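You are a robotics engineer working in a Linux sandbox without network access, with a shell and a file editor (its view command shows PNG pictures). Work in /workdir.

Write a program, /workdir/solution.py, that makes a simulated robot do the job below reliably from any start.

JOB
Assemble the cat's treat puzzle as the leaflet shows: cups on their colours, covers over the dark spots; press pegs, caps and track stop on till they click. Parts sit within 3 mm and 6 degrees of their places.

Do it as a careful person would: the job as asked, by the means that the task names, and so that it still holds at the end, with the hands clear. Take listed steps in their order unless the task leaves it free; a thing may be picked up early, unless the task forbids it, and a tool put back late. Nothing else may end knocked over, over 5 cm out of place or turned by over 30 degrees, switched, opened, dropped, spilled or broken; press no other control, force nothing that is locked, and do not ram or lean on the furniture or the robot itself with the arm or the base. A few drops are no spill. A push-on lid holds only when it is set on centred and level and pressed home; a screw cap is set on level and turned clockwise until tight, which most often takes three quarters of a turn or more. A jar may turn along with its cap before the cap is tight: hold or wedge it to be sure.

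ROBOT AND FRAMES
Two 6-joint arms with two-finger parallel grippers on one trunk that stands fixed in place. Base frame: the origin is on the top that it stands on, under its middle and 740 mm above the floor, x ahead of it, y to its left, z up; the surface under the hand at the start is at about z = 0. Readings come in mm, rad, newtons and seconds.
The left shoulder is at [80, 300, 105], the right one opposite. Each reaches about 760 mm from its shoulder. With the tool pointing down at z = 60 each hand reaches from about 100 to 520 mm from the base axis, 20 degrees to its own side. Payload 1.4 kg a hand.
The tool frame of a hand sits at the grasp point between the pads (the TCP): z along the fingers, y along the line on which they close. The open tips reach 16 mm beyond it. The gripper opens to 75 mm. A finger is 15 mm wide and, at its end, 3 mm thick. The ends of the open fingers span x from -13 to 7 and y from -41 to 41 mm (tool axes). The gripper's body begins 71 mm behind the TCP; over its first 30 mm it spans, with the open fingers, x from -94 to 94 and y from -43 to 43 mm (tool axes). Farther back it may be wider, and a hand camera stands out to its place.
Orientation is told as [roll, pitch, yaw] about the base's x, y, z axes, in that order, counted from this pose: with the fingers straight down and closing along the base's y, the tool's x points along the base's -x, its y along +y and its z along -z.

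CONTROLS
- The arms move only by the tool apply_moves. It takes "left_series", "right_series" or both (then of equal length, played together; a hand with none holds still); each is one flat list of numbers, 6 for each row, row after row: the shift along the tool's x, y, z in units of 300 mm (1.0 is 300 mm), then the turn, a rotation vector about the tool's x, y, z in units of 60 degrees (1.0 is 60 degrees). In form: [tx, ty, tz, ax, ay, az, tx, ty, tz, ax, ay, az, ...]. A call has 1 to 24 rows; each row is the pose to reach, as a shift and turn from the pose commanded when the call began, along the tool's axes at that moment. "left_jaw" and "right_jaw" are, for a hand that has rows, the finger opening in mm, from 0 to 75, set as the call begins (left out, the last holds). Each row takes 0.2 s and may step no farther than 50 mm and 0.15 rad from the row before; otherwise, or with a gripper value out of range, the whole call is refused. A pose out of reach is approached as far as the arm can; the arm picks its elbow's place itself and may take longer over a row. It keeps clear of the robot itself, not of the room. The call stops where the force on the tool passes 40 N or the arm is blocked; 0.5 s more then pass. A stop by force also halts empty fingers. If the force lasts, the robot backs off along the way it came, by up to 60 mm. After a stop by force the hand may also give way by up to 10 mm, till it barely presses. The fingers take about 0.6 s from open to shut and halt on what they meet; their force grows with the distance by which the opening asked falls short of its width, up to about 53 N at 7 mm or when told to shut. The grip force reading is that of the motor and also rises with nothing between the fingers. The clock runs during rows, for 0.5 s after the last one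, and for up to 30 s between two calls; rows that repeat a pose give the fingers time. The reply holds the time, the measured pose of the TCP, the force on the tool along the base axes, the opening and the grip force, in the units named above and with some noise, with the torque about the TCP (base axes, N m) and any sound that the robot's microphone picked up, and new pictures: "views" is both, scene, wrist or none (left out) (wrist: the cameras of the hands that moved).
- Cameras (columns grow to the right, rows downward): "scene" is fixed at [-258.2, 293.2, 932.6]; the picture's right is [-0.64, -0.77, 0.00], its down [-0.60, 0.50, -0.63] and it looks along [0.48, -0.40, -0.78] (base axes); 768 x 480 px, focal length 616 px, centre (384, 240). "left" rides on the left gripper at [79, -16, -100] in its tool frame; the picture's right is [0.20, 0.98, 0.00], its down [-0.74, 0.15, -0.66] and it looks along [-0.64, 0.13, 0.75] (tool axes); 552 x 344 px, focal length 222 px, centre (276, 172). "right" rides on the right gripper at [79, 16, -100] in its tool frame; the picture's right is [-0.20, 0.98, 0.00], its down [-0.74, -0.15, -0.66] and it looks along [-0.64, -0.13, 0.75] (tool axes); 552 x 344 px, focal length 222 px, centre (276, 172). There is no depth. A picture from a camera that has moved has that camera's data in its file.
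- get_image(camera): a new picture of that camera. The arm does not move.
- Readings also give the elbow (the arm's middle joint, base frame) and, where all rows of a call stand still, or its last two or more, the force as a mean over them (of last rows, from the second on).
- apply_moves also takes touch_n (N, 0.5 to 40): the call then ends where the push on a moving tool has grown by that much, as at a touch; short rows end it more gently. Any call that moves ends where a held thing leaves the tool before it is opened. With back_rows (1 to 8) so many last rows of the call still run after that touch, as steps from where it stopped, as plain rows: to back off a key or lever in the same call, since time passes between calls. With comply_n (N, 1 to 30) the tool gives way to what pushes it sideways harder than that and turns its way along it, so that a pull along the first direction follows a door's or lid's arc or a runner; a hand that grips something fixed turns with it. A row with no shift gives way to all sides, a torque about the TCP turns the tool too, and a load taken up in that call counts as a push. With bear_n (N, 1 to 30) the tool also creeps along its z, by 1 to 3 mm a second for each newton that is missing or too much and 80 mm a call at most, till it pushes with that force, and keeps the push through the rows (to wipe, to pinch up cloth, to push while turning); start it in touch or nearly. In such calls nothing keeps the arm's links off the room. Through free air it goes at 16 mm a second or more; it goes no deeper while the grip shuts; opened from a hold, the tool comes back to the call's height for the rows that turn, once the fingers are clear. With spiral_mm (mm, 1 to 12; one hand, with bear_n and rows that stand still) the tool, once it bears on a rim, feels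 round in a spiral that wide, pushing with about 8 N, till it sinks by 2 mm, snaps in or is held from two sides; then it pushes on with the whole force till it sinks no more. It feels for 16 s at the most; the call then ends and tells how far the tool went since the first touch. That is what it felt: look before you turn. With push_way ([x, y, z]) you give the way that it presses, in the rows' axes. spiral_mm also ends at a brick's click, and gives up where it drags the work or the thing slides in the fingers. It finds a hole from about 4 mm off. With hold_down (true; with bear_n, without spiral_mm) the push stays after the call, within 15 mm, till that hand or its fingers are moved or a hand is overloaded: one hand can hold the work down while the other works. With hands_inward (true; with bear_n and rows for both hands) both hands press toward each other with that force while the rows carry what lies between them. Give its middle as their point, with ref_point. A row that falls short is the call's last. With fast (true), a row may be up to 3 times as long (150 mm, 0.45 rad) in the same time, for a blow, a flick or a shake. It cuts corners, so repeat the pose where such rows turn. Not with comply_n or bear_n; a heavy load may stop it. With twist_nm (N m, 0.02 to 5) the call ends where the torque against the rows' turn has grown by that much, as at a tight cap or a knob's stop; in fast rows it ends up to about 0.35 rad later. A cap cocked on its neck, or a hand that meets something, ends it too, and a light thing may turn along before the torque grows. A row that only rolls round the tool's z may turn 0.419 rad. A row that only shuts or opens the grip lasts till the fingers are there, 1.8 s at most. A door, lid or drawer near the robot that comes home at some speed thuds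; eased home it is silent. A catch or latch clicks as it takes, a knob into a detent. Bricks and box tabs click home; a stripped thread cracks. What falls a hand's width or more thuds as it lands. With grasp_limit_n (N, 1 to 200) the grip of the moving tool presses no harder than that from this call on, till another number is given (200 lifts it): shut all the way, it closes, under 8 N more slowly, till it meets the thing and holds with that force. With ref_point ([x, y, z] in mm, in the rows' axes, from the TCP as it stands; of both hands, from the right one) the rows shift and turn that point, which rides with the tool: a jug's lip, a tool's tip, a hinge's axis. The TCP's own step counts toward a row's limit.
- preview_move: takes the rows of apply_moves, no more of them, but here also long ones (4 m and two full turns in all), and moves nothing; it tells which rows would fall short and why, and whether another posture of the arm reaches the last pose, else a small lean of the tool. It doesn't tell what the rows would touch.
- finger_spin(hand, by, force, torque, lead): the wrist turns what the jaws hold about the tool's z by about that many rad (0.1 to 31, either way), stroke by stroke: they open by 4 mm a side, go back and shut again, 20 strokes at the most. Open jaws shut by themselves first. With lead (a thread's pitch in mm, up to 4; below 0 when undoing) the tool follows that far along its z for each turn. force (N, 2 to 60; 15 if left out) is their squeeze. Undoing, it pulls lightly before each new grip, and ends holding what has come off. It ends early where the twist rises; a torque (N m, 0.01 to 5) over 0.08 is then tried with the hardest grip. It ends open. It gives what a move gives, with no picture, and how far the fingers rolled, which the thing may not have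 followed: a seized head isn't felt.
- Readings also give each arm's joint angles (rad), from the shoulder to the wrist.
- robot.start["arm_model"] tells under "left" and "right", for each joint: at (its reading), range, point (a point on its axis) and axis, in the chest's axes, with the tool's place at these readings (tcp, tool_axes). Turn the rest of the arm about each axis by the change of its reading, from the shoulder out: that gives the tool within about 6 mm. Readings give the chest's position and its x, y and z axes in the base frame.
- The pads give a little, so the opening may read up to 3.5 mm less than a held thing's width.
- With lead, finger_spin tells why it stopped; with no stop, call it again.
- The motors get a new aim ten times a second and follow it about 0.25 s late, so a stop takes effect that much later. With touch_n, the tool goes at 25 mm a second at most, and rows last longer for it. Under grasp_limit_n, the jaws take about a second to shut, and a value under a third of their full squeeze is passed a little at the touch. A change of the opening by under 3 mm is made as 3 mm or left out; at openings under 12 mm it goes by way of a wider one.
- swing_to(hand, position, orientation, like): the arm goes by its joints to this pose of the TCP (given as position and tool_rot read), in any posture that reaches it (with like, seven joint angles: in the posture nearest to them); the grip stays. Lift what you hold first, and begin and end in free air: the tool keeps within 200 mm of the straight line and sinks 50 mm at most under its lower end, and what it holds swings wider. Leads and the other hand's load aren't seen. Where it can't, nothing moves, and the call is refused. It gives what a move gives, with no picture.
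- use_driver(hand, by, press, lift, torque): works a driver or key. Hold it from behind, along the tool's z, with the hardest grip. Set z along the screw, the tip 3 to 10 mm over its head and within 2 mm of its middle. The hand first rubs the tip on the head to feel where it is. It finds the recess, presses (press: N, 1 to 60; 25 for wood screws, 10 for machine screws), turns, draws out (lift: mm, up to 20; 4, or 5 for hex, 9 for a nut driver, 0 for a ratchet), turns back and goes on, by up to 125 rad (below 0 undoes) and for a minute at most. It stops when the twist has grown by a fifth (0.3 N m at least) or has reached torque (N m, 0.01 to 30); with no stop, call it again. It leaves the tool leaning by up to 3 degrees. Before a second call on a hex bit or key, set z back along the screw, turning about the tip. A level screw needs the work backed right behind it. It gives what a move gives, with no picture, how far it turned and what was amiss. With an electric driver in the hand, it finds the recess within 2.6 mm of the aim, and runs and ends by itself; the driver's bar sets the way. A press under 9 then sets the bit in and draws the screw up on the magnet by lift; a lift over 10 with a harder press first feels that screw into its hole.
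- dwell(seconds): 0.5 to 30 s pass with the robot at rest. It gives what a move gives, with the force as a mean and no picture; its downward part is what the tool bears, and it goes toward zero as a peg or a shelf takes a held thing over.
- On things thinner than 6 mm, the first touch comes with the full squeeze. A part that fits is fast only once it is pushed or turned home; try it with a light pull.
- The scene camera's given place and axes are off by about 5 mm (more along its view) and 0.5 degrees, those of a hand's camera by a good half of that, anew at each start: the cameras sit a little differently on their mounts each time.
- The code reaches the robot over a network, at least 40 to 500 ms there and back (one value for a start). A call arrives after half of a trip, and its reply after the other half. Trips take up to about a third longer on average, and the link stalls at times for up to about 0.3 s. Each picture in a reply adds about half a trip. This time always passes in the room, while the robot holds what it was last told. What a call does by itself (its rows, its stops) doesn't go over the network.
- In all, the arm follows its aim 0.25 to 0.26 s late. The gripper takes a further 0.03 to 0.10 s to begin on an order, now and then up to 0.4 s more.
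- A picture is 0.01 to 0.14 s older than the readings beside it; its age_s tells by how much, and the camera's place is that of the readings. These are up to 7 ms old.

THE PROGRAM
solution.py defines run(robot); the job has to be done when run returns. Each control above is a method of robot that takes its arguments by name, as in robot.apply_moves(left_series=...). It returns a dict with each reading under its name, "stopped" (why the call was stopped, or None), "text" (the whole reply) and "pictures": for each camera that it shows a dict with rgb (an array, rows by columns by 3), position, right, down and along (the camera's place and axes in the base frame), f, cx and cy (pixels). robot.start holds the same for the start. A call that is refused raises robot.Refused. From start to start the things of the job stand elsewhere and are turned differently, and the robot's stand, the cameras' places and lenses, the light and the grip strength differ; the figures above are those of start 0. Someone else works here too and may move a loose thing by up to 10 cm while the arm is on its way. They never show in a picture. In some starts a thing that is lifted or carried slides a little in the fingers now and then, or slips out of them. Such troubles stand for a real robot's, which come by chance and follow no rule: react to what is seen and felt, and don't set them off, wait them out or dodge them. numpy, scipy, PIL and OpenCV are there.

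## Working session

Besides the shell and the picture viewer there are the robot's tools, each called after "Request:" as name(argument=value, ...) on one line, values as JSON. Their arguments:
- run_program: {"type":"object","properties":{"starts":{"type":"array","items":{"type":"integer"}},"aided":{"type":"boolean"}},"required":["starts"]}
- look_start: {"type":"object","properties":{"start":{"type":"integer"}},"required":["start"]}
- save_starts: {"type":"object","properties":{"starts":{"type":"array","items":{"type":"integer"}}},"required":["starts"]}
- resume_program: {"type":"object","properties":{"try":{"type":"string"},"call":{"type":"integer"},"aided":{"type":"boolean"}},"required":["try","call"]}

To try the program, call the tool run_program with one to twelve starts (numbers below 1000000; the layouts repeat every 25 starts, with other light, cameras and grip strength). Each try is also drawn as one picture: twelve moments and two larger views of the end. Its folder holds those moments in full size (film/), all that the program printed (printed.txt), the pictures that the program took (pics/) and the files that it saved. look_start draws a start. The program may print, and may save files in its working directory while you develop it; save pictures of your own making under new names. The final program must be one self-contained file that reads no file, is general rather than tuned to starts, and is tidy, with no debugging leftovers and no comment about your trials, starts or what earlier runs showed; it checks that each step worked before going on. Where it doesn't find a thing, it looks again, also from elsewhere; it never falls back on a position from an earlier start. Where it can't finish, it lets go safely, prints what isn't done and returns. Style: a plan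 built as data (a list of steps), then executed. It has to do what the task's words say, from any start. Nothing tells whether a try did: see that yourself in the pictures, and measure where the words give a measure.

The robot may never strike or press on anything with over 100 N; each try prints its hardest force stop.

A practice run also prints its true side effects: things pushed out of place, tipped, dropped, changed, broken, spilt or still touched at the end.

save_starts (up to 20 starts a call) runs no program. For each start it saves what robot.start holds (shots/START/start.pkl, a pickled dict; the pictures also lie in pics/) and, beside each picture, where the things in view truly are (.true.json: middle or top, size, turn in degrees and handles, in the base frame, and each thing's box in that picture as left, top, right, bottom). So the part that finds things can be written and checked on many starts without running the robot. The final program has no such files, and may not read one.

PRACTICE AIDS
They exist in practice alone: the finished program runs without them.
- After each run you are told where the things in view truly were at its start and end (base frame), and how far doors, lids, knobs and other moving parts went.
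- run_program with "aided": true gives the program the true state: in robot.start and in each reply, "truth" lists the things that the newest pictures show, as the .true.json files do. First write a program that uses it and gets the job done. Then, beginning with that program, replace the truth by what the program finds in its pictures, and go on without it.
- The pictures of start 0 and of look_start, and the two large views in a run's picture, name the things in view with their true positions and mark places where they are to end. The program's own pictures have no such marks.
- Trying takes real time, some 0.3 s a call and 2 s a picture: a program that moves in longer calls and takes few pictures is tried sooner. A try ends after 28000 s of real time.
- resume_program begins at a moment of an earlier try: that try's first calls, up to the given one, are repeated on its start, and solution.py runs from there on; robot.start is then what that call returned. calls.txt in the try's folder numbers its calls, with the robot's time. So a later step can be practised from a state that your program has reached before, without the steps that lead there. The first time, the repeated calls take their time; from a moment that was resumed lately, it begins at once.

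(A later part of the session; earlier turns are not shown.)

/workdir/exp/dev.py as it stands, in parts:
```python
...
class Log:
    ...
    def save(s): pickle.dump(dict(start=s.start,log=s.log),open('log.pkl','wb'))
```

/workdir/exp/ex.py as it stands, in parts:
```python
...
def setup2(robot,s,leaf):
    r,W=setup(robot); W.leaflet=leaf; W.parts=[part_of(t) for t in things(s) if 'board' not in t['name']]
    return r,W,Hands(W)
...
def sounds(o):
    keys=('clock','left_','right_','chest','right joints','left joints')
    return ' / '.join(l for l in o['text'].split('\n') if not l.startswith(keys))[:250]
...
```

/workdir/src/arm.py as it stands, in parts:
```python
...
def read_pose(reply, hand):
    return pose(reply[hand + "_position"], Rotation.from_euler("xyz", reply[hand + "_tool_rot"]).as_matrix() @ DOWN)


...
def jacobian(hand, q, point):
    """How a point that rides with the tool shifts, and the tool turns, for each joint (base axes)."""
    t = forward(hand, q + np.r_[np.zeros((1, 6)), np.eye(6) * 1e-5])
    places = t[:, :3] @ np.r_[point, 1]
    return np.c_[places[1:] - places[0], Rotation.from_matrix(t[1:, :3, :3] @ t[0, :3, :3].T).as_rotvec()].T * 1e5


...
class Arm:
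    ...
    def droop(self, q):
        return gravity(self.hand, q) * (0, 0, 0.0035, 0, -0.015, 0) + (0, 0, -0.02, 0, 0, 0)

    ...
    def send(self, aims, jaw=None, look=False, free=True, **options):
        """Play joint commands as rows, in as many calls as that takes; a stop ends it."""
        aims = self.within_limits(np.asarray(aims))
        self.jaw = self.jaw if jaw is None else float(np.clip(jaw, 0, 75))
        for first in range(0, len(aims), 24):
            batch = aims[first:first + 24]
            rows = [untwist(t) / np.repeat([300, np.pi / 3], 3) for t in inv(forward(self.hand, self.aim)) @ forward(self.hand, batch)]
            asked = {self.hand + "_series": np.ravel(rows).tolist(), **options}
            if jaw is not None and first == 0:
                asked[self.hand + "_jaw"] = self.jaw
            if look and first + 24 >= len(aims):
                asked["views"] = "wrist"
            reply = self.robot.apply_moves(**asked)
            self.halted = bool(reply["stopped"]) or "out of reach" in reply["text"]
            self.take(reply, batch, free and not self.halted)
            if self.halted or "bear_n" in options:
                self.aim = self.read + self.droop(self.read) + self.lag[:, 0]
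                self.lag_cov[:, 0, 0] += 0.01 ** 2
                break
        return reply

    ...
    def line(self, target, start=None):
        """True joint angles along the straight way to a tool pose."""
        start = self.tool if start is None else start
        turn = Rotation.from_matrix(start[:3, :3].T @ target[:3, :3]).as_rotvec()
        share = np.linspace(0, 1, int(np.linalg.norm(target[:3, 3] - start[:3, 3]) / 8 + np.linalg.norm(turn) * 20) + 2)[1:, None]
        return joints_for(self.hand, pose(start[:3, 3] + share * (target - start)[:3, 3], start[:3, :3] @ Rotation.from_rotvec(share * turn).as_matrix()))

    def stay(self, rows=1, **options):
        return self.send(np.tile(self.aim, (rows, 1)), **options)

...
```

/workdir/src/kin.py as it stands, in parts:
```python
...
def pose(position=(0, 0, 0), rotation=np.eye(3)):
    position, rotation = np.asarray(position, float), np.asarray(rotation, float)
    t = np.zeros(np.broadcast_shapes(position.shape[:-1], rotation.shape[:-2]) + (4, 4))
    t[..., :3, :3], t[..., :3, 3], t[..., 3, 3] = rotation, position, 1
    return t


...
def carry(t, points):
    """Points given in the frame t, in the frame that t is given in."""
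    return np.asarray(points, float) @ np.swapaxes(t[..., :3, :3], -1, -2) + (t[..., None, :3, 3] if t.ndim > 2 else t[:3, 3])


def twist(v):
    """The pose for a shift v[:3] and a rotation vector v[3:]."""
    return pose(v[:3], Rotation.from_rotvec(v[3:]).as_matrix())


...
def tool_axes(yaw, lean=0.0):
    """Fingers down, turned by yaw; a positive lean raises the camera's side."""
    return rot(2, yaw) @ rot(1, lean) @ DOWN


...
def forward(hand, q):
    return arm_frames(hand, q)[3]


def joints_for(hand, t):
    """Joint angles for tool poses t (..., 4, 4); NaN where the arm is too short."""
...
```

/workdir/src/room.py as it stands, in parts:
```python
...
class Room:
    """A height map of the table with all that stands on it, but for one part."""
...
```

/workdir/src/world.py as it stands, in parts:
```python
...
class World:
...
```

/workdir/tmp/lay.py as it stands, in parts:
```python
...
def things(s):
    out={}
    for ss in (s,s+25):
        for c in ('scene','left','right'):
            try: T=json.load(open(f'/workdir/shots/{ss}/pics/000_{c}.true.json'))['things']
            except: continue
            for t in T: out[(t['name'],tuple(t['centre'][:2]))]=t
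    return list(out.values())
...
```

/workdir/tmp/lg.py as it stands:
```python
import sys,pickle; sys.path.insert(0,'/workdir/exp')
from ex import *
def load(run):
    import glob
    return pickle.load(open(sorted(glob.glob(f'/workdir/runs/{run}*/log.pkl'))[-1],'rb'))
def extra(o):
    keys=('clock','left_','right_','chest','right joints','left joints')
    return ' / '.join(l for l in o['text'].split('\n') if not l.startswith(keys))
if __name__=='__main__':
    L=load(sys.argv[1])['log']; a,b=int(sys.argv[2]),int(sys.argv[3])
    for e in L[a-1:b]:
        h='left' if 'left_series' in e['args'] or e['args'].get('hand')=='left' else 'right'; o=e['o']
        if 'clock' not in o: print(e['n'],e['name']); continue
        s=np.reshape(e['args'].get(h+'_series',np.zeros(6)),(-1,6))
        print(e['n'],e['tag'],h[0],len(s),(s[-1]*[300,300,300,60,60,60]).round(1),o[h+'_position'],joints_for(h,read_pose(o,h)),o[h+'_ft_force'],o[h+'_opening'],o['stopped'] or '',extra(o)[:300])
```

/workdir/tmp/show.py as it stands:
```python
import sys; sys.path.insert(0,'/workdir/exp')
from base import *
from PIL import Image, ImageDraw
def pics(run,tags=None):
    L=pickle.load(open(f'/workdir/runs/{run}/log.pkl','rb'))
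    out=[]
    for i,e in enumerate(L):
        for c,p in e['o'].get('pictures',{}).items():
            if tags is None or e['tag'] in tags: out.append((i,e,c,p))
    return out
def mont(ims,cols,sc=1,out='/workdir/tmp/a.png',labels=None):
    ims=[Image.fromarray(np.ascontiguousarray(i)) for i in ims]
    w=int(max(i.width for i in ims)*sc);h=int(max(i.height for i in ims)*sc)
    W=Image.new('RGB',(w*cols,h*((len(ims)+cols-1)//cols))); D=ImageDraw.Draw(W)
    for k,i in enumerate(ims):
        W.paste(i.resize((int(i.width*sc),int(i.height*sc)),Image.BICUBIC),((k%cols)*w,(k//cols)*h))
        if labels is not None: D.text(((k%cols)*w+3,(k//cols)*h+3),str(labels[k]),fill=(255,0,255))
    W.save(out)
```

View /workdir/tmp/a.png

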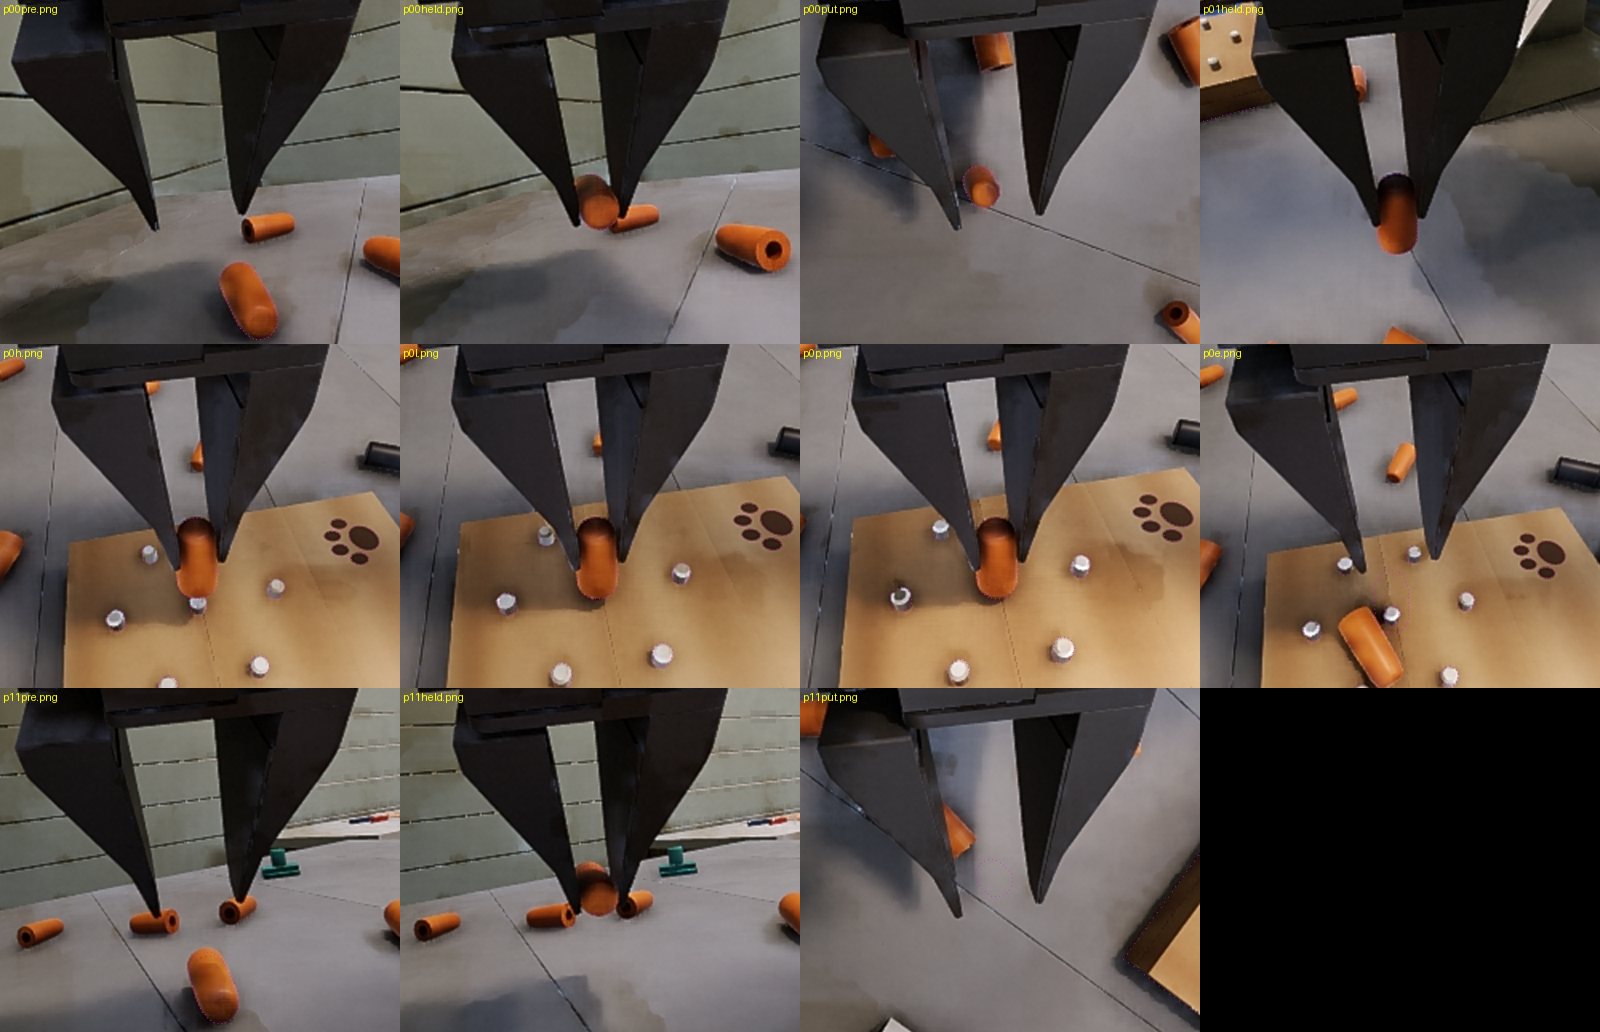

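```bash
cd /workdir/tmp; python - <<'E'
from lay import things
print([t['centre'][:2] for t in things(0) if 'peg' in t['name']])
from lg import *
L=load('013_start0')['log']
S=set()
for e in L:
    for t in e['o'].get('truth') or []:
        if 'peg' in t['name'] and t['centre'][2]<10: S.add(tuple(t['centre'][:2]))
print(S)
for e in L:
    o=e['o']; t=read_pose(o,'right')
    if t[2,0]>0.55 and t[2,3]<50: print(e['n'],t[:3,3].round(),'body',carry(t,[(-94,0,-65),(-44,0,-166)]).round().tolist(),joints_for('right',t))
E
cat cal2.py | head -60
```

```text
[[485.0, -554.0], [506.0, -664.0], [477.0, -392.0], [321.0, -471.0]]
{(506.0, -664.0), (321.0, -471.0), (430.0, -518.0), (428.0, -517.0), (485.0, -554.0), (482.0, -555.0), (427.0, -517.0), (477.0, -392.0), (430.0, -481.0), (430.0, -517.0), (432.0, -480.0)}
21 [ 421. -565.   39.] body [[327.0, -625.0, 14.0], [290.0, -641.0, 119.0]] [-0.98  0.66  1.65  0.74  0.82  1.63]
22 [ 421. -566.   39.] body [[327.0, -625.0, 13.0], [289.0, -642.0, 118.0]] [-0.98  0.66  1.65  0.73  0.83  1.63]
23 [ 421. -566.   36.] body [[327.0, -625.0, 11.0], [288.0, -641.0, 115.0]] [-0.98  0.66  1.66  0.71  0.83  1.63]
76 [ 424. -491.   44.] body [[347.0, -574.0, 27.0], [320.0, -593.0, 135.0]] [-0.85  0.59  1.69  0.88  0.76  1.45]
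77 [ 424. -487.   43.] body [[348.0, -570.0, 25.0], [320.0, -590.0, 132.0]] [-0.84  0.59  1.7   0.87  0.77  1.45]
78 [ 428. -489.   44.] body [[352.0, -573.0, 25.0], [322.0, -592.0, 131.0]] [-0.84  0.6   1.7   0.84  0.78  1.45]
from show import *
from scipy.optimize import least_squares
O=pickle.load(open('cal.pkl','rb'))
def grav(h,q):
    s,e,k,T=arm_frames(h,q); out=np.array([np.cos(q[0]),np.sin(q[0]),0]); g=carry(T,[-40,0,-100]); w=carry(T,-TCP_FROM_WRIST)
    t=np.array([-out[1],out[0],0]); a5=np.cross(t,(w-k)/74); dn=np.array([0,0,-1.])
    tq=lambda o,ax,ms: sum(m*np.cross(p-o,dn)@ax for m,p in ms)/100
    M=[(1.5,(s+e)/2),(1.0,(e+k)/2),(.5,k),(.4,w),(.8,g)]
    return np.array([0,tq(s,t,M),tq(e,t,M[1:]),tq(k,t,M[3:]),tq(w,-a5,M[4:]),0])
for run,D in O.items():
    h=D[0]['h']; q=np.array([joints_for(h,d['Tr']) for d in D]); qc=np.array([joints_for(h,d['cmd']) for d in D])
    dirn=np.sign(np.diff(q,axis=0,prepend=q[:1])); G=np.array([grav(h,x) for x in q])
    idx=[i for i,d in enumerate(D) if d['tag']=='cal' and d['share']>0.45 and d['n']>150]
    C=np.mean([untwist(d['C']) for d in D],0); C=twist(C)
    for use in ['off','off grav','off back','off grav back','off grav back scale']:
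        def pred(z,i):
            qq=q[i]+z[:6]*.01+('grav' in use)*z[6:12]*G[i]*.001+('back' in use)*z[12:18]*dirn[i]*.001+('scale' in use)*z[27:33]*q[i]*.001
            return forward(h,qq)@twist(z[18:24]*[1,1,1,.01,.01,.01])
        def res(z,ii=idx,raw=False):
            B=D[0]['B']@twist([z[24],z[25],0,0,0,z[26]*.01]); r=[]
            for i in ii:
                meas=B@inv(D[i]['t'])@C; r.append(untwist(inv(pred(z,i))@meas)*[1,1,1,100,100,100])
            return np.array(r) if raw else np.r_[np.ravel(r),z[:6]/5,z[6:18]/20,z[18:21]/3,z[21:24]/.4,z[24:27]/.5,z[27:]/20]
        z=least_squares(res,np.zeros(33),loss='soft_l1').x; r=res(z,raw=True)
        print(run,use,len(idx),'rms',r.std(0)*[1,1,1,.573,.573,.573]); 
        if 'grav back' in use: print('  off',z[:6]*.573,'grav',z[6:12],'back',z[12:18],'cam',z[18:24],'scale',z[27:])
    e=(qc-q)[idx]*1000; dd=dirn[idx]
    for j in range(6):
        A=np.c_[np.ones(len(e)),dd[:,j],G[idx,j]]; s=np.linalg.lstsq(A,e[:,j],rcond=None)[0]; print('  J',j+1,'bias,band,grav',s,'sd',(e[:,j]-A@s).std().round(1))
    r=res(z,range(0,49),True); print('steps: true-read sd',r.std(0)*[1,1,1,.573,.573,.573])
```

```bash
cd /workdir/tmp; cat > t4.py <<'E'
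from lg import *
def track(run):
    D=load(run); W=World(type('R',(),dict(start=D['start']))()); out=[]
    cmd={h:forward(h,W.arms[h].aim) for h in HANDS}; rd={h:W.arms[h].read for h in HANDS}; t0=0
    for e in D['log']:
        if e['name']!='apply_moves': continue
        h='left' if 'left_series' in e['args'] else 'right'; o=e['o']
        rows=np.reshape(e['args'][h+'_series'],(-1,6))*np.repeat([300,np.pi/3],3)
        q0=joints_for(h,cmd[h]); Q=np.array([joints_for(h,cmd[h]@twist(r)) for r in rows]); cmd[h]=cmd[h]@twist(rows[-1]); r1=joints_for(h,read_pose(o,h))
        out.append(dict(n=e['n'],h=h,q0=q0,Q=Q,r0=rd[h],r1=r1,trail=Q[-1]-r1-W.arms[h].droop(r1),dt=o['clock']-t0,o=o,tag=e['tag'],args=e['args'])); rd[h]=r1; t0=o['clock']
        if o['stopped']: cmd[h]=forward(h,r1+W.arms[h].droop(r1))
    return out
if __name__=='__main__':
  np.set_printoptions(formatter={'float':lambda v:'%5.1f'%v})
  for d in track(sys.argv[1])[int(sys.argv[2]):int(sys.argv[3])]:
    dq=(d['r1']-d['r0'])*1000
    print('%3d'%d['n'],'%2d'%len(d['Q']),'cmd',np.clip((d['Q'][-1]-d['q0'])*1000,-99,99),'got',np.clip(dq,-99,99),'trail',d['trail']*1000)
E
python t4.py 013_start0 8 46
```

```text
  9 24 cmd [ 99.0 -87.6   5.2  99.0 -99.0 -99.0] got [ 99.0 -85.7   0.7  99.0 -99.0 -99.0] trail [  2.4  -7.9  12.5  -7.5  -6.9 -11.2]
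 10  1 cmd [ -0.0   0.0   0.0  -0.0   0.0  -0.0] got [ -0.2  -0.5   0.4   0.2   0.1  -0.2] trail [  2.7  -7.4  12.2  -7.6  -6.9 -10.9]
 11 15 cmd [ 99.0  99.0 -99.0  99.0 -99.0  99.0] got [ 99.0  99.0 -99.0  99.0 -99.0  99.0] trail [  6.5   8.9   3.8   1.0 -10.3  11.8]
 12 18 cmd [-99.0  99.0 -21.7 -99.0 -99.0 -99.0] got [-99.0  99.0 -30.2 -99.0 -99.0 -99.0] trail [ -6.4  15.7  10.1 -15.7  -5.4  -8.4]
 13  4 cmd [-30.9  33.5  99.0 -99.0  15.3  21.0] got [-30.9  28.3  99.0 -99.0   7.1   6.1] trail [ -6.5  20.9  -0.2  -6.2   2.8   6.5]
 14  4 cmd [ -1.6  19.1   6.8 -22.8   0.0   0.0] got [ -0.5   5.1   0.0  -2.4  -0.7   0.8] trail [ -7.6  35.0   6.7 -26.6   3.6   5.7]
 15  1 cmd [ 21.5 -41.1  -3.1  35.0 -18.1   2.8] got [  8.1  -3.5  -0.6   3.4  -6.1   1.8] trail [  5.7  -2.6   4.1   5.0  -8.4   6.8]
 16  2 cmd [  1.9  -3.9   3.6   0.5   0.0   0.0] got [  3.0   1.1  -1.5   1.5  -2.5   1.1] trail [  4.6  -7.6   9.1   4.0  -5.9   5.7]
 17  2 cmd [  0.0  -2.4   1.9   0.5   0.0   0.0] got [ -0.3  -0.8   1.4  -1.3   1.6  -1.8] trail [  4.9  -9.1   9.6   5.8  -7.4   7.5]
 18  3 cmd [ -0.0   0.0  -0.0   0.0   0.0  -0.0] got [  0.5  -2.5   4.7  -0.3  -8.9   2.4] trail [  4.4  -6.5   5.0   6.1   1.6   5.1]
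 19  5 cmd [ -0.0 -66.5 -98.7  99.0  10.9 -20.0] got [  2.6 -58.0 -80.4  99.0   0.3  -5.2] trail [  1.8 -15.1 -14.4   4.0  12.2  -9.6]
 20 21 cmd [-99.0  99.0 -99.0  99.0  99.0  99.0] got [-99.0  99.0 -99.0  99.0  99.0  99.0] trail [ -3.9  11.2  16.6 -14.2   9.4   8.9]
 21  4 cmd [ 18.1  38.9  40.6 -73.2 -14.0   0.0] got [  6.2  29.3  37.2 -60.8  -0.4   3.5] trail [  8.0  20.8  20.7 -26.7  -4.2   5.4]
 22  4 cmd [  0.0  18.1  11.6 -28.1   0.1   0.0] got [ -1.8   1.3   2.3  -5.8   6.9   2.4] trail [  9.8  37.6  30.0 -48.9 -11.0   3.0]
 23  2 cmd [  0.0   0.0  -0.0   0.0   0.0   0.0] got [ -1.0   0.8  12.6 -22.2   4.2   0.0] trail [ 10.8  36.8  17.5 -26.7 -15.2   3.0]
 24  5 cmd [ -0.0 -99.0 -81.6  99.0   0.1   0.0] got [  4.3 -58.1 -60.0  99.0  -0.3   2.7] trail [  6.5 -17.2  -5.1   3.6 -14.8   0.3]
 25 24 cmd [ 99.0 -99.0 -99.0  99.0 -99.0 -99.0] got [ 99.0 -99.0 -99.0  99.0 -99.0 -99.0] trail [  5.0  17.5 -19.6  11.5  -3.5  -9.9]
 26 11 cmd [ 99.0  99.0 -99.0  -5.9  -0.1 -99.0] got [ 99.0  99.0 -99.0   9.8  -1.3 -99.0] trail [  4.6  12.1  10.1  -4.1  -2.1  -7.2]
 27  5 cmd [-20.6  25.8  99.0 -99.0  22.6  -1.9] got [-10.9  19.4  99.0 -99.0  11.8  -5.4] trail [ -5.1  18.5   3.0  -2.7   8.6  -3.8]
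 28  4 cmd [  0.0  10.9  16.5 -26.6   0.1  -0.0] got [ -0.7   3.4  14.8 -18.3   0.0  -0.7] trail [ -4.3  26.0   4.7 -11.0   8.7  -3.0]
 29  4 cmd [ 17.1 -46.0 -88.2  99.0 -14.7  -0.0] got [  7.7  -3.8 -70.0  80.8  -1.1   1.0] trail [  5.0 -16.2 -13.7   9.4  -4.9  -4.0]
 30  3 cmd [  0.0   0.0  -0.0   0.0  -0.0   0.0] got [  0.1  -2.4 -11.3  10.5  -0.1  -0.0] trail [  4.9 -13.8  -2.5  -1.1  -4.8  -4.0]
 31  5 cmd [  0.0 -14.6 -99.0  99.0   0.1  -0.0] got [  1.3 -10.7 -99.0  99.0  -0.1   1.3] trail [  3.6 -17.7  -6.9   4.3  -4.6  -5.3]
 32 24 cmd [ 99.0 -99.0  99.0 -99.0  -2.3  99.0] got [ 99.0 -99.0  99.0 -99.0  -1.1  99.0] trail [  6.0  -7.9   2.8  -3.0  -6.8   7.4]
 33  3 cmd [-17.2  48.2  53.4 -64.5  -2.5 -27.3] got [ -5.8  25.8  51.7 -66.2  -5.0 -17.5] trail [ -5.3  14.5   4.8  -1.4  -4.2  -2.4]
 34  2 cmd [ 17.5 -34.3   1.4   0.5   0.1   0.0] got [  5.8 -11.8   2.8   1.0   2.0  -3.5] trail [  6.4  -8.0   3.2  -1.9  -6.1   1.1]
 35  1 cmd [  0.0   0.0   0.0   0.0   0.0   0.0] got [ -0.3   0.1   0.3  -0.4   0.0  -0.3] trail [  6.7  -8.2   3.0  -1.5  -6.1   1.4]
 36  2 cmd [-18.1  27.8  -0.1   0.6   0.1  21.6] got [ -7.4   7.4  -0.8   0.8  -2.2  15.9] trail [ -4.0  12.2   3.8  -1.7  -3.7   7.1]
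 37  2 cmd [ 18.5 -29.2   1.2   0.5   0.1   0.0] got [  8.7  -6.4   0.6   0.2  -3.0   3.3] trail [  5.8 -10.6   4.3  -1.4  -0.6   3.8]
 38  2 cmd [  1.7   0.0  -0.1   0.6   0.1   0.0] got [  3.7  -3.2   0.9  -1.6   0.9  -0.5] trail [  3.8  -7.4   3.4   0.7  -1.3   4.2]
 39  2 cmd [-17.5  25.7 -19.9   0.6   0.1   0.0] got [ -9.0   5.6  -6.0  -0.4   1.3  -2.0] trail [ -4.7  12.7 -10.5   1.8  -2.5   6.2]
 40  3 cmd [  0.0   3.4  28.9 -12.6   0.1   0.0] got [ -0.6   6.7  10.7  -5.1   0.3   0.0] trail [ -4.2   9.4   7.8  -5.8  -2.7   6.2]
 41  3 cmd [ -0.0 -22.5   9.5 -11.9   0.1   0.0] got [ -1.9  -1.5   8.8  -7.4  -1.0   2.0] trail [ -2.2 -11.7   8.5 -10.2  -1.5   4.2]
 42  3 cmd [ 15.6  27.4   9.4 -11.9   0.1   0.0] got [  4.7  -0.1   3.9  -4.7   1.3  -3.3] trail [  8.7  15.8  14.0 -17.4  -2.7   7.5]
 43  3 cmd [ -0.6   2.7   9.3 -11.9   0.1   0.0] got [  0.0   0.2   0.6  -0.8   0.0   0.0] trail [  8.2  18.3  22.7 -28.6  -2.6   7.5]
 44  3 cmd [ -0.0  13.2  11.8  -1.0 -15.8   0.1] got [  1.3  -0.1   1.1  -0.8  -4.2   3.2] trail [  6.9  31.6  33.4 -28.8 -14.1   4.4]
 45  3 cmd [  0.0  13.2  11.8  -1.0 -15.8   0.1] got [ -0.2  -0.4   2.3  -2.2  -1.0  -0.3] trail [  7.1  45.2  42.8 -27.7 -28.9   4.8]
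 46  3 cmd [ -0.0  13.2  11.8  -1.0 -15.8   0.1] got [ -0.1   0.3   2.1  -1.4  -0.2  -0.0] trail [  7.2  58.1  52.5 -27.3 -44.5   5.0]
```

```bash
cd /workdir; cat > solution.py <<'E'
import sys; sys.path.insert(0,'/workdir/exp')
from ex2 import *
def run(robot):
    s=int(os.getcwd().split('start')[-1])
    r,W,H=setup2(robot,0,pose((552,-276,0),rot(2,-.05)))
    try:
        H.use('right'); H.go(pose((370,-300,110),tool_axes(0.5)),Room(W)); arm=H.arm
        r.tag='stair'; sg=np.array([1,1,1,-1,1,1])
        if s==0:
            for n,st in ((22,2),(34,-2),(20,2),(14,-2),(14,2)):
                for k in range(n): arm.send([arm.aim+sg*st/1000],free=False)
            for k in range(3): arm.stay(10,free=False)
        else:
            for j in (0,1,2):
                for n,st in ((14,3),(18,-3),(10,3)):
                    for k in range(n): arm.send([arm.aim+np.eye(6)[j]*st/1000],free=False)
    finally: r.save()
E
```

```text
(no output)
```

Request:
run_program(starts=[0,25], aided=true)

```text
start 0: the program ran to its end; ended at 122 s after 108 calls; force stops 0; side effects: none; picture: runs/014_start0/film.png
truly, at the start (base frame, mm): puzzle board middle [325.0, -200.0, 23.0], turned -90.0 degrees; red treat cup middle [58.0, 75.0, 22.0], turned 88.0 degrees; yellow treat cup middle [503.0, 11.0, 22.0], turned -72.0 degrees; green treat cup middle [233.0, 141.0, 22.0], turned 90.0 degrees; blue treat cup middle [144.0, -18.0, 22.0], turned 26.0 degrees; teal slider middle [238.0, -711.0, 16.0], turned 152.0 degrees; teal slider middle [170.0, -337.0, 16.0], turned 128.0 degrees; teal slider middle [63.0, -487.0, 16.0], turned 159.0 degrees; swivel cover middle [443.0, 115.0, 13.0], turned -150.0 degrees; swivel cover middle [328.0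, 57.0, 13.0], turned -36.0 degrees; track stop middle [172.0, -427.0, 10.0], turned -31.0 degrees; pivot cap middle [413.0, 192.0, 9.0], turned -30.0 degrees; pivot cap middle [286.0, 191.0, 9.0], turned -172.0 degrees; orange peg middle [485.0, -554.0, 8.0], turned 124.0 degrees; orange peg middle [506.0, -664.0, 8.0], turned -130.0 degrees; orange peg middle [477.0, -392.0, 8.0], turned 68.0 degrees
truly, at the end (base frame, mm): puzzle board middle [325.0, -200.0, 23.0], turned -90.0 degrees; red treat cup middle [58.0, 75.0, 22.0], turned 88.0 degrees; yellow treat cup middle [503.0, 11.0, 22.0], turned -72.0 degrees; green treat cup middle [233.0, 141.0, 22.0], turned 90.0 degrees; blue treat cup middle [144.0, -18.0, 22.0], turned 26.0 degrees; teal slider middle [170.0, -337.0, 16.0], turned 128.0 degrees; teal slider middle [63.0, -487.0, 16.0], turned 159.0 degrees; swivel cover middle [443.0, 115.0, 13.0], turned -150.0 degrees; swivel cover middle [328.0, 57.0, 13.0], turned -36.0 degrees; pivot cap middle [413.0, 192.0, 9.0], turned -30.0 degrees; pivot cap middle [286.0, 191.0, 9.0], turned -172.0 degrees; orange peg middle [485.0, -554.0, 8.0], turned 124.0 degrees; orange peg middle [477.0, -392.0, 8.0], turned 68.0 degrees; orange peg middle [321.0, -471.0, 8.0], turned 57.0 degrees; orange peg middle [478.0, -232.0, 8.0], turned -163.0 degrees; leaflet middle [641.0, -270.0, 133.0], turned -93.0 degrees

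start 25: the program ran to its end; ended at 109 s after 127 calls; force stops 0; side effects: none; picture: runs/014_start25/film.png
truly, at the start (base frame, mm): puzzle board middle [325.0, -200.0, 23.0], turned -90.0 degrees; red treat cup middle [58.0, 75.0, 22.0], turned 88.0 degrees; yellow treat cup middle [503.0, 11.0, 22.0], turned -72.0 degrees; green treat cup middle [233.0, 141.0, 22.0], turned 90.0 degrees; blue treat cup middle [144.0, -18.0, 22.0], turned 26.0 degrees; teal slider middle [238.0, -711.0, 16.0], turned 152.0 degrees; teal slider middle [170.0, -337.0, 16.0], turned 128.0 degrees; teal slider middle [63.0, -487.0, 16.0], turned 159.0 degrees; swivel cover middle [443.0, 115.0, 13.0], turned -150.0 degrees; swivel cover middle [328.0, 57.0, 13.0], turned -36.0 degrees; track stop middle [172.0, -427.0, 10.0], turned -31.0 degrees; pivot cap middle [413.0, 192.0, 9.0], turned -30.0 degrees; pivot cap middle [286.0, 191.0, 9.0], turned -172.0 degrees; orange peg middle [485.0, -554.0, 8.0], turned 124.0 degrees; orange peg middle [506.0, -664.0, 8.0], turned -130.0 degrees; orange peg middle [321.0, -471.0, 8.0], turned 57.0 degrees
truly, at the end (base frame, mm): puzzle board middle [325.0, -200.0, 23.0], turned -90.0 degrees; red treat cup middle [58.0, 75.0, 22.0], turned 88.0 degrees; yellow treat cup middle [503.0, 11.0, 22.0], turned -72.0 degrees; green treat cup middle [233.0, 141.0, 22.0], turned 90.0 degrees; blue treat cup middle [144.0, -18.0, 22.0], turned 26.0 degrees; teal slider middle [238.0, -711.0, 16.0], turned 152.0 degrees; teal slider middle [170.0, -337.0, 16.0], turned 128.0 degrees; teal slider middle [63.0, -487.0, 16.0], turned 159.0 degrees; swivel cover middle [443.0, 115.0, 13.0], turned -150.0 degrees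; swivel cover middle [328.0, 57.0, 13.0], turned -36.0 degrees; track stop middle [172.0, -427.0, 10.0], turned -31.0 degrees; pivot cap middle [413.0, 192.0, 9.0], turned -30.0 degrees; pivot cap middle [286.0, 191.0, 9.0], turned -172.0 degrees; orange peg middle [485.0, -554.0, 8.0], turned 124.0 degrees; orange peg middle [506.0, -664.0, 8.0], turned -130.0 degrees; orange peg middle [477.0, -392.0, 8.0], turned 68.0 degrees
```

```bash
cd /workdir/tmp; python -c "import matplotlib" ; cat > plot.py <<'E'
from PIL import Image,ImageDraw
import numpy as np
def plots(panels,cols=3,w=460,h=300,out='/workdir/tmp/a.png'):
    W=Image.new('RGB',(w*cols,h*((len(panels)+cols-1)//cols)),'white'); D=ImageDraw.Draw(W)
    for k,(title,series) in enumerate(panels):
        ox,oy=(k%cols)*w+35,(k//cols)*h+15; X=np.concatenate([s[0] for s in series]);Y=np.concatenate([s[1] for s in series])
        x0,x1,y0,y1=X.min(),X.max()+1e-9,Y.min(),Y.max()+1e-9; f=lambda x,y:(ox+(x-x0)/(x1-x0)*(w-45),oy+(y1-y)/(y1-y0)*(h-35))
        D.text((ox+40,oy-13),title,fill='black')
        for v in np.linspace(0,1,5):
            D.text((ox-33,f(0,y0+v*(y1-y0))[1]-5),'%.1f'%(y0+v*(y1-y0)),fill='black'); D.text((f(x0+v*(x1-x0),0)[0]-12,oy+h-32),'%.1f'%(x0+v*(x1-x0)),fill='black')
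            D.line([f(x0,y0+v*(y1-y0)),f(x1,y0+v*(y1-y0))],fill=(230,230,230))
        for s,c in zip(series,['blue','red','green','orange','purple','black']*9):
            P=[f(x,y) for x,y in zip(s[0],s[1])]
            if len(s)<3: D.line(P,fill=c)
            for p in P: D.ellipse([p[0]-1.5,p[1]-1.5,p[0]+1.5,p[1]+1.5],fill=c)
    W.save(out)
E
python - <<'E'
from t4 import *
from plot import plots
P=[]
T=[d for d in track('014_start0') if d['tag']=='stair']; R=np.array([d['r1'] for d in T])*1000; E=np.array([d['trail'] for d in T])*1000
for j in range(6): P.append(('J%d trail vs pos'%(j+1),[(R[:,j]-R[0,j],E[:,j])]))
T=[d for d in track('014_start25') if d['tag']=='stair']; R=np.array([d['r1'] for d in T])*1000; E=np.array([d['trail'] for d in T])*1000
for j in range(3): P.append(('single J%d'%(j+1),[(R[42*j:42*j+42,j]-R[0,j],E[42*j:42*j+42,j])]))
plots(P); print([round(d['dt'],2) for d in T[:8]])
E
```

```text
[0.9, 0.8, 0.8, 0.8, 0.9, 0.8, 0.8, 0.8]Traceback (most recent call last):
  File "<string>", line 1, in <module>
    import matplotlib
ModuleNotFoundError: No module named 'matplotlib'
```

View /workdir/tmp/a.png

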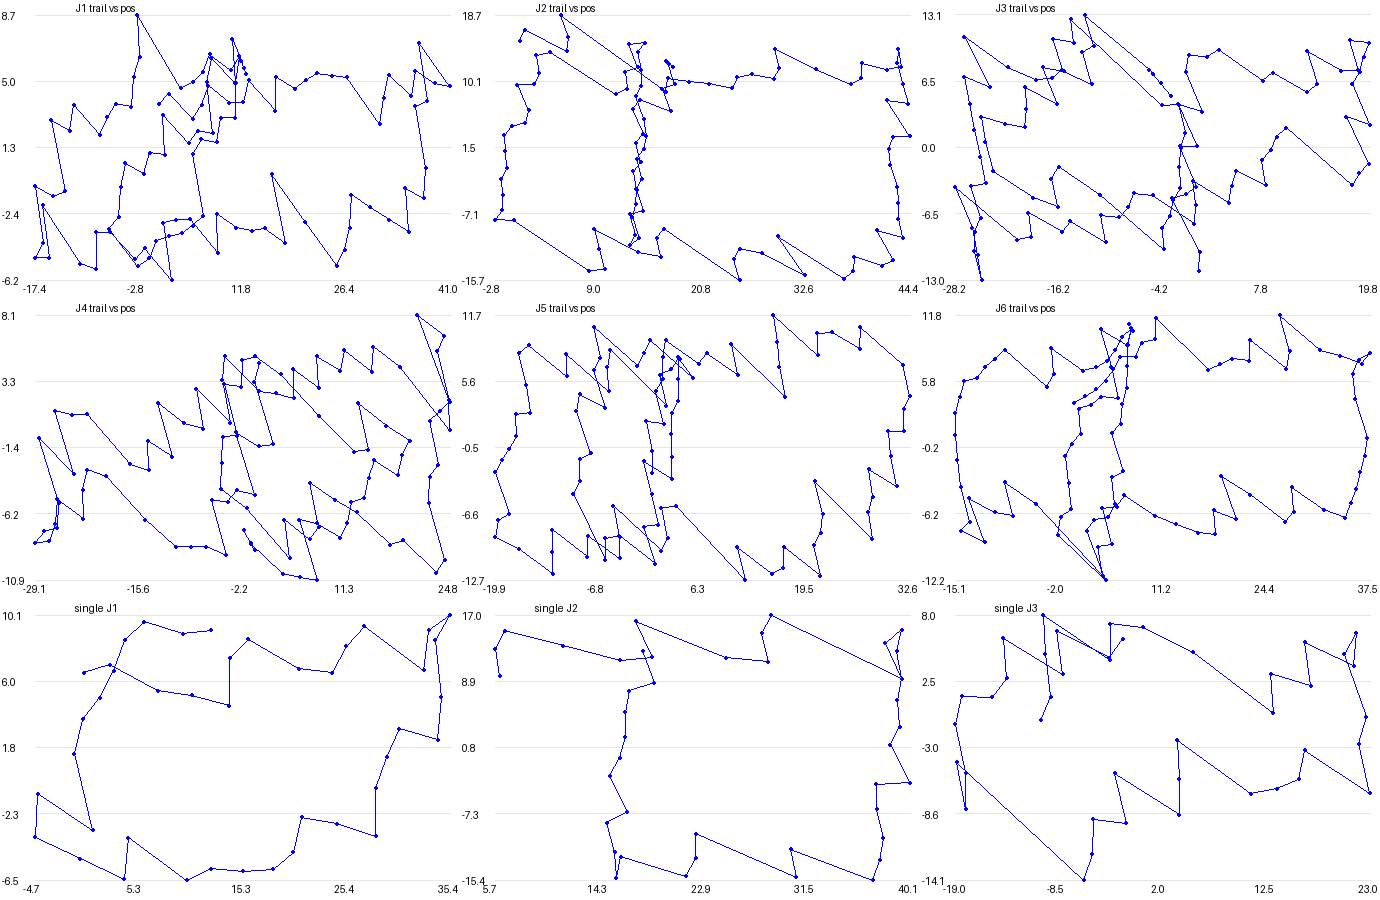

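```bash
cd /workdir; cat > solution.py <<'E'
import sys; sys.path.insert(0,'/workdir/exp')
from ex2 import *
def run(robot):
    def say(o):
        print(o['clock'],o['right_position'],o['right_tool_rot'],o['right_ft_force'],o['stopped'],sounds(o),[(t['centre'],t['tilt'],t['yaw']) for t in o.get('truth',[]) if 'board' in t['name'] or ('peg' in t['name'] and t['centre'][2]>30)])
    say(robot.start)
    o=robot.apply_moves(right_series=[0]*6*3,bear_n=25,spiral_mm=4,views='wrist'); say(o); print(o['text'][-600:])
    o=robot.apply_moves(right_series=[0]*6*3,views='wrist'); say(o)
    o=robot.apply_moves(right_series=[0]*6*3,right_jaw=27,views='wrist'); say(o)
E
cd tmp; python - <<'E'
from t4 import *
for run in ('013_start0','013_start25'):
    T=[d for d in track(run) if d['tag']=='press' and not d['o']['stopped']]; h=T[0]['h']
    tau=np.array([jacobian(h,d['r1'],(0,0,0)).T@np.r_[d['o'][h+'_ft_force'],np.array(d['o'][h+'_torque'])*1000] for d in T]); E=np.array([d['trail'] for d in T])
    print(run,[np.polyfit(E[:,j],tau[:,j]/1000,1).round(1).tolist() for j in range(6)],np.ptp(E,axis=0)*1000)
    print([round(np.polyfit(tau[:,j]/1000,E[:,j],1)[0]**-1,1) for j in range(6)])
E
```

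```text
013_start0 [[-430.4, 2.7], [-72.4, -0.2], [-83.6, 0.3], [53.3, 1.5], [-8.7, -0.1], [-16.1, 0.1]] [  0.94  99.15  88.83   6.07 129.     1.2 ]
[np.float64(-1528.5), np.float64(-73.6), np.float64(-84.9), np.float64(157.1), np.float64(-9.4), np.float64(-185.7)]
013_start25 [[-45.6, 0.1], [-75.6, -0.4], [-83.1, 0.1], [-23.5, -0.2], [-8.6, -0.1], [16.1, -0.0]] [  2.38 118.04  67.55  16.83 114.1    6.63]
[np.float64(-1005.8), np.float64(-77.6), np.float64(-90.3), np.float64(-134.3), np.float64(-8.7), np.float64(42.4)]
```

Request:
resume_program(try="013_start0", call=41, aided=true)

```text
start 0: the program ran to its end; ended at 138 s after 3 calls; force stops 0; side effects: puzzle peg is still touched; picture: runs/015_start0/film.png
truly, at the start (base frame, mm): puzzle board middle [325.0, -200.0, 23.0], turned -90.0 degrees; red treat cup middle [58.0, 75.0, 22.0], turned 88.0 degrees; yellow treat cup middle [503.0, 11.0, 22.0], turned -72.0 degrees; green treat cup middle [233.0, 141.0, 22.0], turned 90.0 degrees; blue treat cup middle [144.0, -18.0, 22.0], turned 26.0 degrees; teal slider middle [238.0, -711.0, 16.0], turned 152.0 degrees; teal slider middle [170.0, -337.0, 16.0], turned 128.0 degrees; teal slider middle [63.0, -487.0, 16.0], turned 159.0 degrees; swivel cover middle [443.0, 115.0, 13.0], turned -150.0 degrees; swivel cover middle [328.0, 57.0, 13.0], turned -36.0 degrees; track stop middle [172.0, -427.0, 10.0], turned -31.0 degrees; pivot cap middle [413.0, 192.0, 9.0], turned -30.0 degrees; pivot cap middle [286.0, 191.0, 9.0], turned -172.0 degrees; orange peg middle [485.0, -554.0, 8.0], turned 124.0 degrees; orange peg middle [506.0, -664.0, 8.0], turned -130.0 degrees; orange peg middle [477.0, -392.0, 8.0], turned 68.0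 degrees
truly, at the end (base frame, mm): puzzle board middle [325.0, -200.0, 23.0], turned -90.0 degrees; red treat cup middle [58.0, 75.0, 22.0], turned 88.0 degrees; yellow treat cup middle [503.0, 11.0, 22.0], turned -72.0 degrees; green treat cup middle [233.0, 141.0, 22.0], turned 90.0 degrees; blue treat cup middle [144.0, -18.0, 22.0], turned 26.0 degrees; teal slider middle [170.0, -337.0, 16.0], turned 128.0 degrees; teal slider middle [63.0, -487.0, 16.0], turned 159.0 degrees; swivel cover middle [443.0, 115.0, 13.0], turned -150.0 degrees; swivel cover middle [328.0, 57.0, 13.0], turned -36.0 degrees; track stop middle [172.0, -427.0, 10.0], turned -31.0 degrees; pivot cap middle [413.0, 192.0, 9.0], turned -30.0 degrees; pivot cap middle [286.0, 191.0, 9.0], turned -172.0 degrees; orange peg middle [357.0, -323.0, 52.0], turned 60.0 degrees; orange peg middle [506.0, -664.0, 8.0], turned -130.0 degrees; orange peg middle [477.0, -392.0, 8.0], turned 68.0 degrees; orange peg middle [321.0, -471.0, 8.0], turned 57.0 degrees
117.1 [355.4, -324.5, 74.2] [0.027, -0.047, -1.559] [1.9, -0.3, 1.2] None  [([325.0, -200.0, 23.0], 0, -90.0), ([356.0, -321.0, 57.0], 1, 60.0)]
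134.5 [356.4, -328.1, 68.1] [0.019, -0.012, -1.557] [0.6, 0.6, 10.7] None the right tool went since the first touch: [1.4, -2.2, -4.2] [([325.0, -200.0, 23.0], 0, -90.0), ([357.0, -323.0, 52.0], 3, 60.0)]
bow: [-12.0, 298.9, 352.1]
right_position: [356.4, -328.1, 68.1]
right_tool_rot: [0.019, -0.012, -1.557]
right_ft_force: [0.6, 0.6, 10.7]
right_mean force: [-2.39, -0.79, 10.28]
right_torque: [-0.02, 0.13, -0.01]
right_opening: 15.2
right_grip_force: 52.9
right_joint angles: [-0.234, 0.133, 0.0, 1.909, 1.077, 1.578, 1.321]
right_elbow: [113.0, -313.1, 367.1]
right joints allow a turn about the tool's z of: [0.698, -3.491]
the right tool went since the first touch: [1.4, -2.2, -4.2]
chest position: [-0.0, -0.1, 105.1]
chest axes: [[1.0, 0.0, 0.0001], [0.0, 1.0, -0.0001], [-0.0001, 0.0001, 1.0]]
136.2 [356.4, -328.1, 68.1] [0.019, -0.012, -1.557] [1.0, -0.2, 10.6] None  [([325.0, -200.0, 23.0], 0, -90.0), ([357.0, -323.0, 52.0], 3, 60.0)]
138.0 [361.1, -334.0, 61.2] [0.03, -0.045, -1.559] [0.7, 0.8, 1.4] None  [([325.0, -200.0, 23.0], 0, -90.0), ([357.0, -323.0, 52.0], 3, 60.0)]
```

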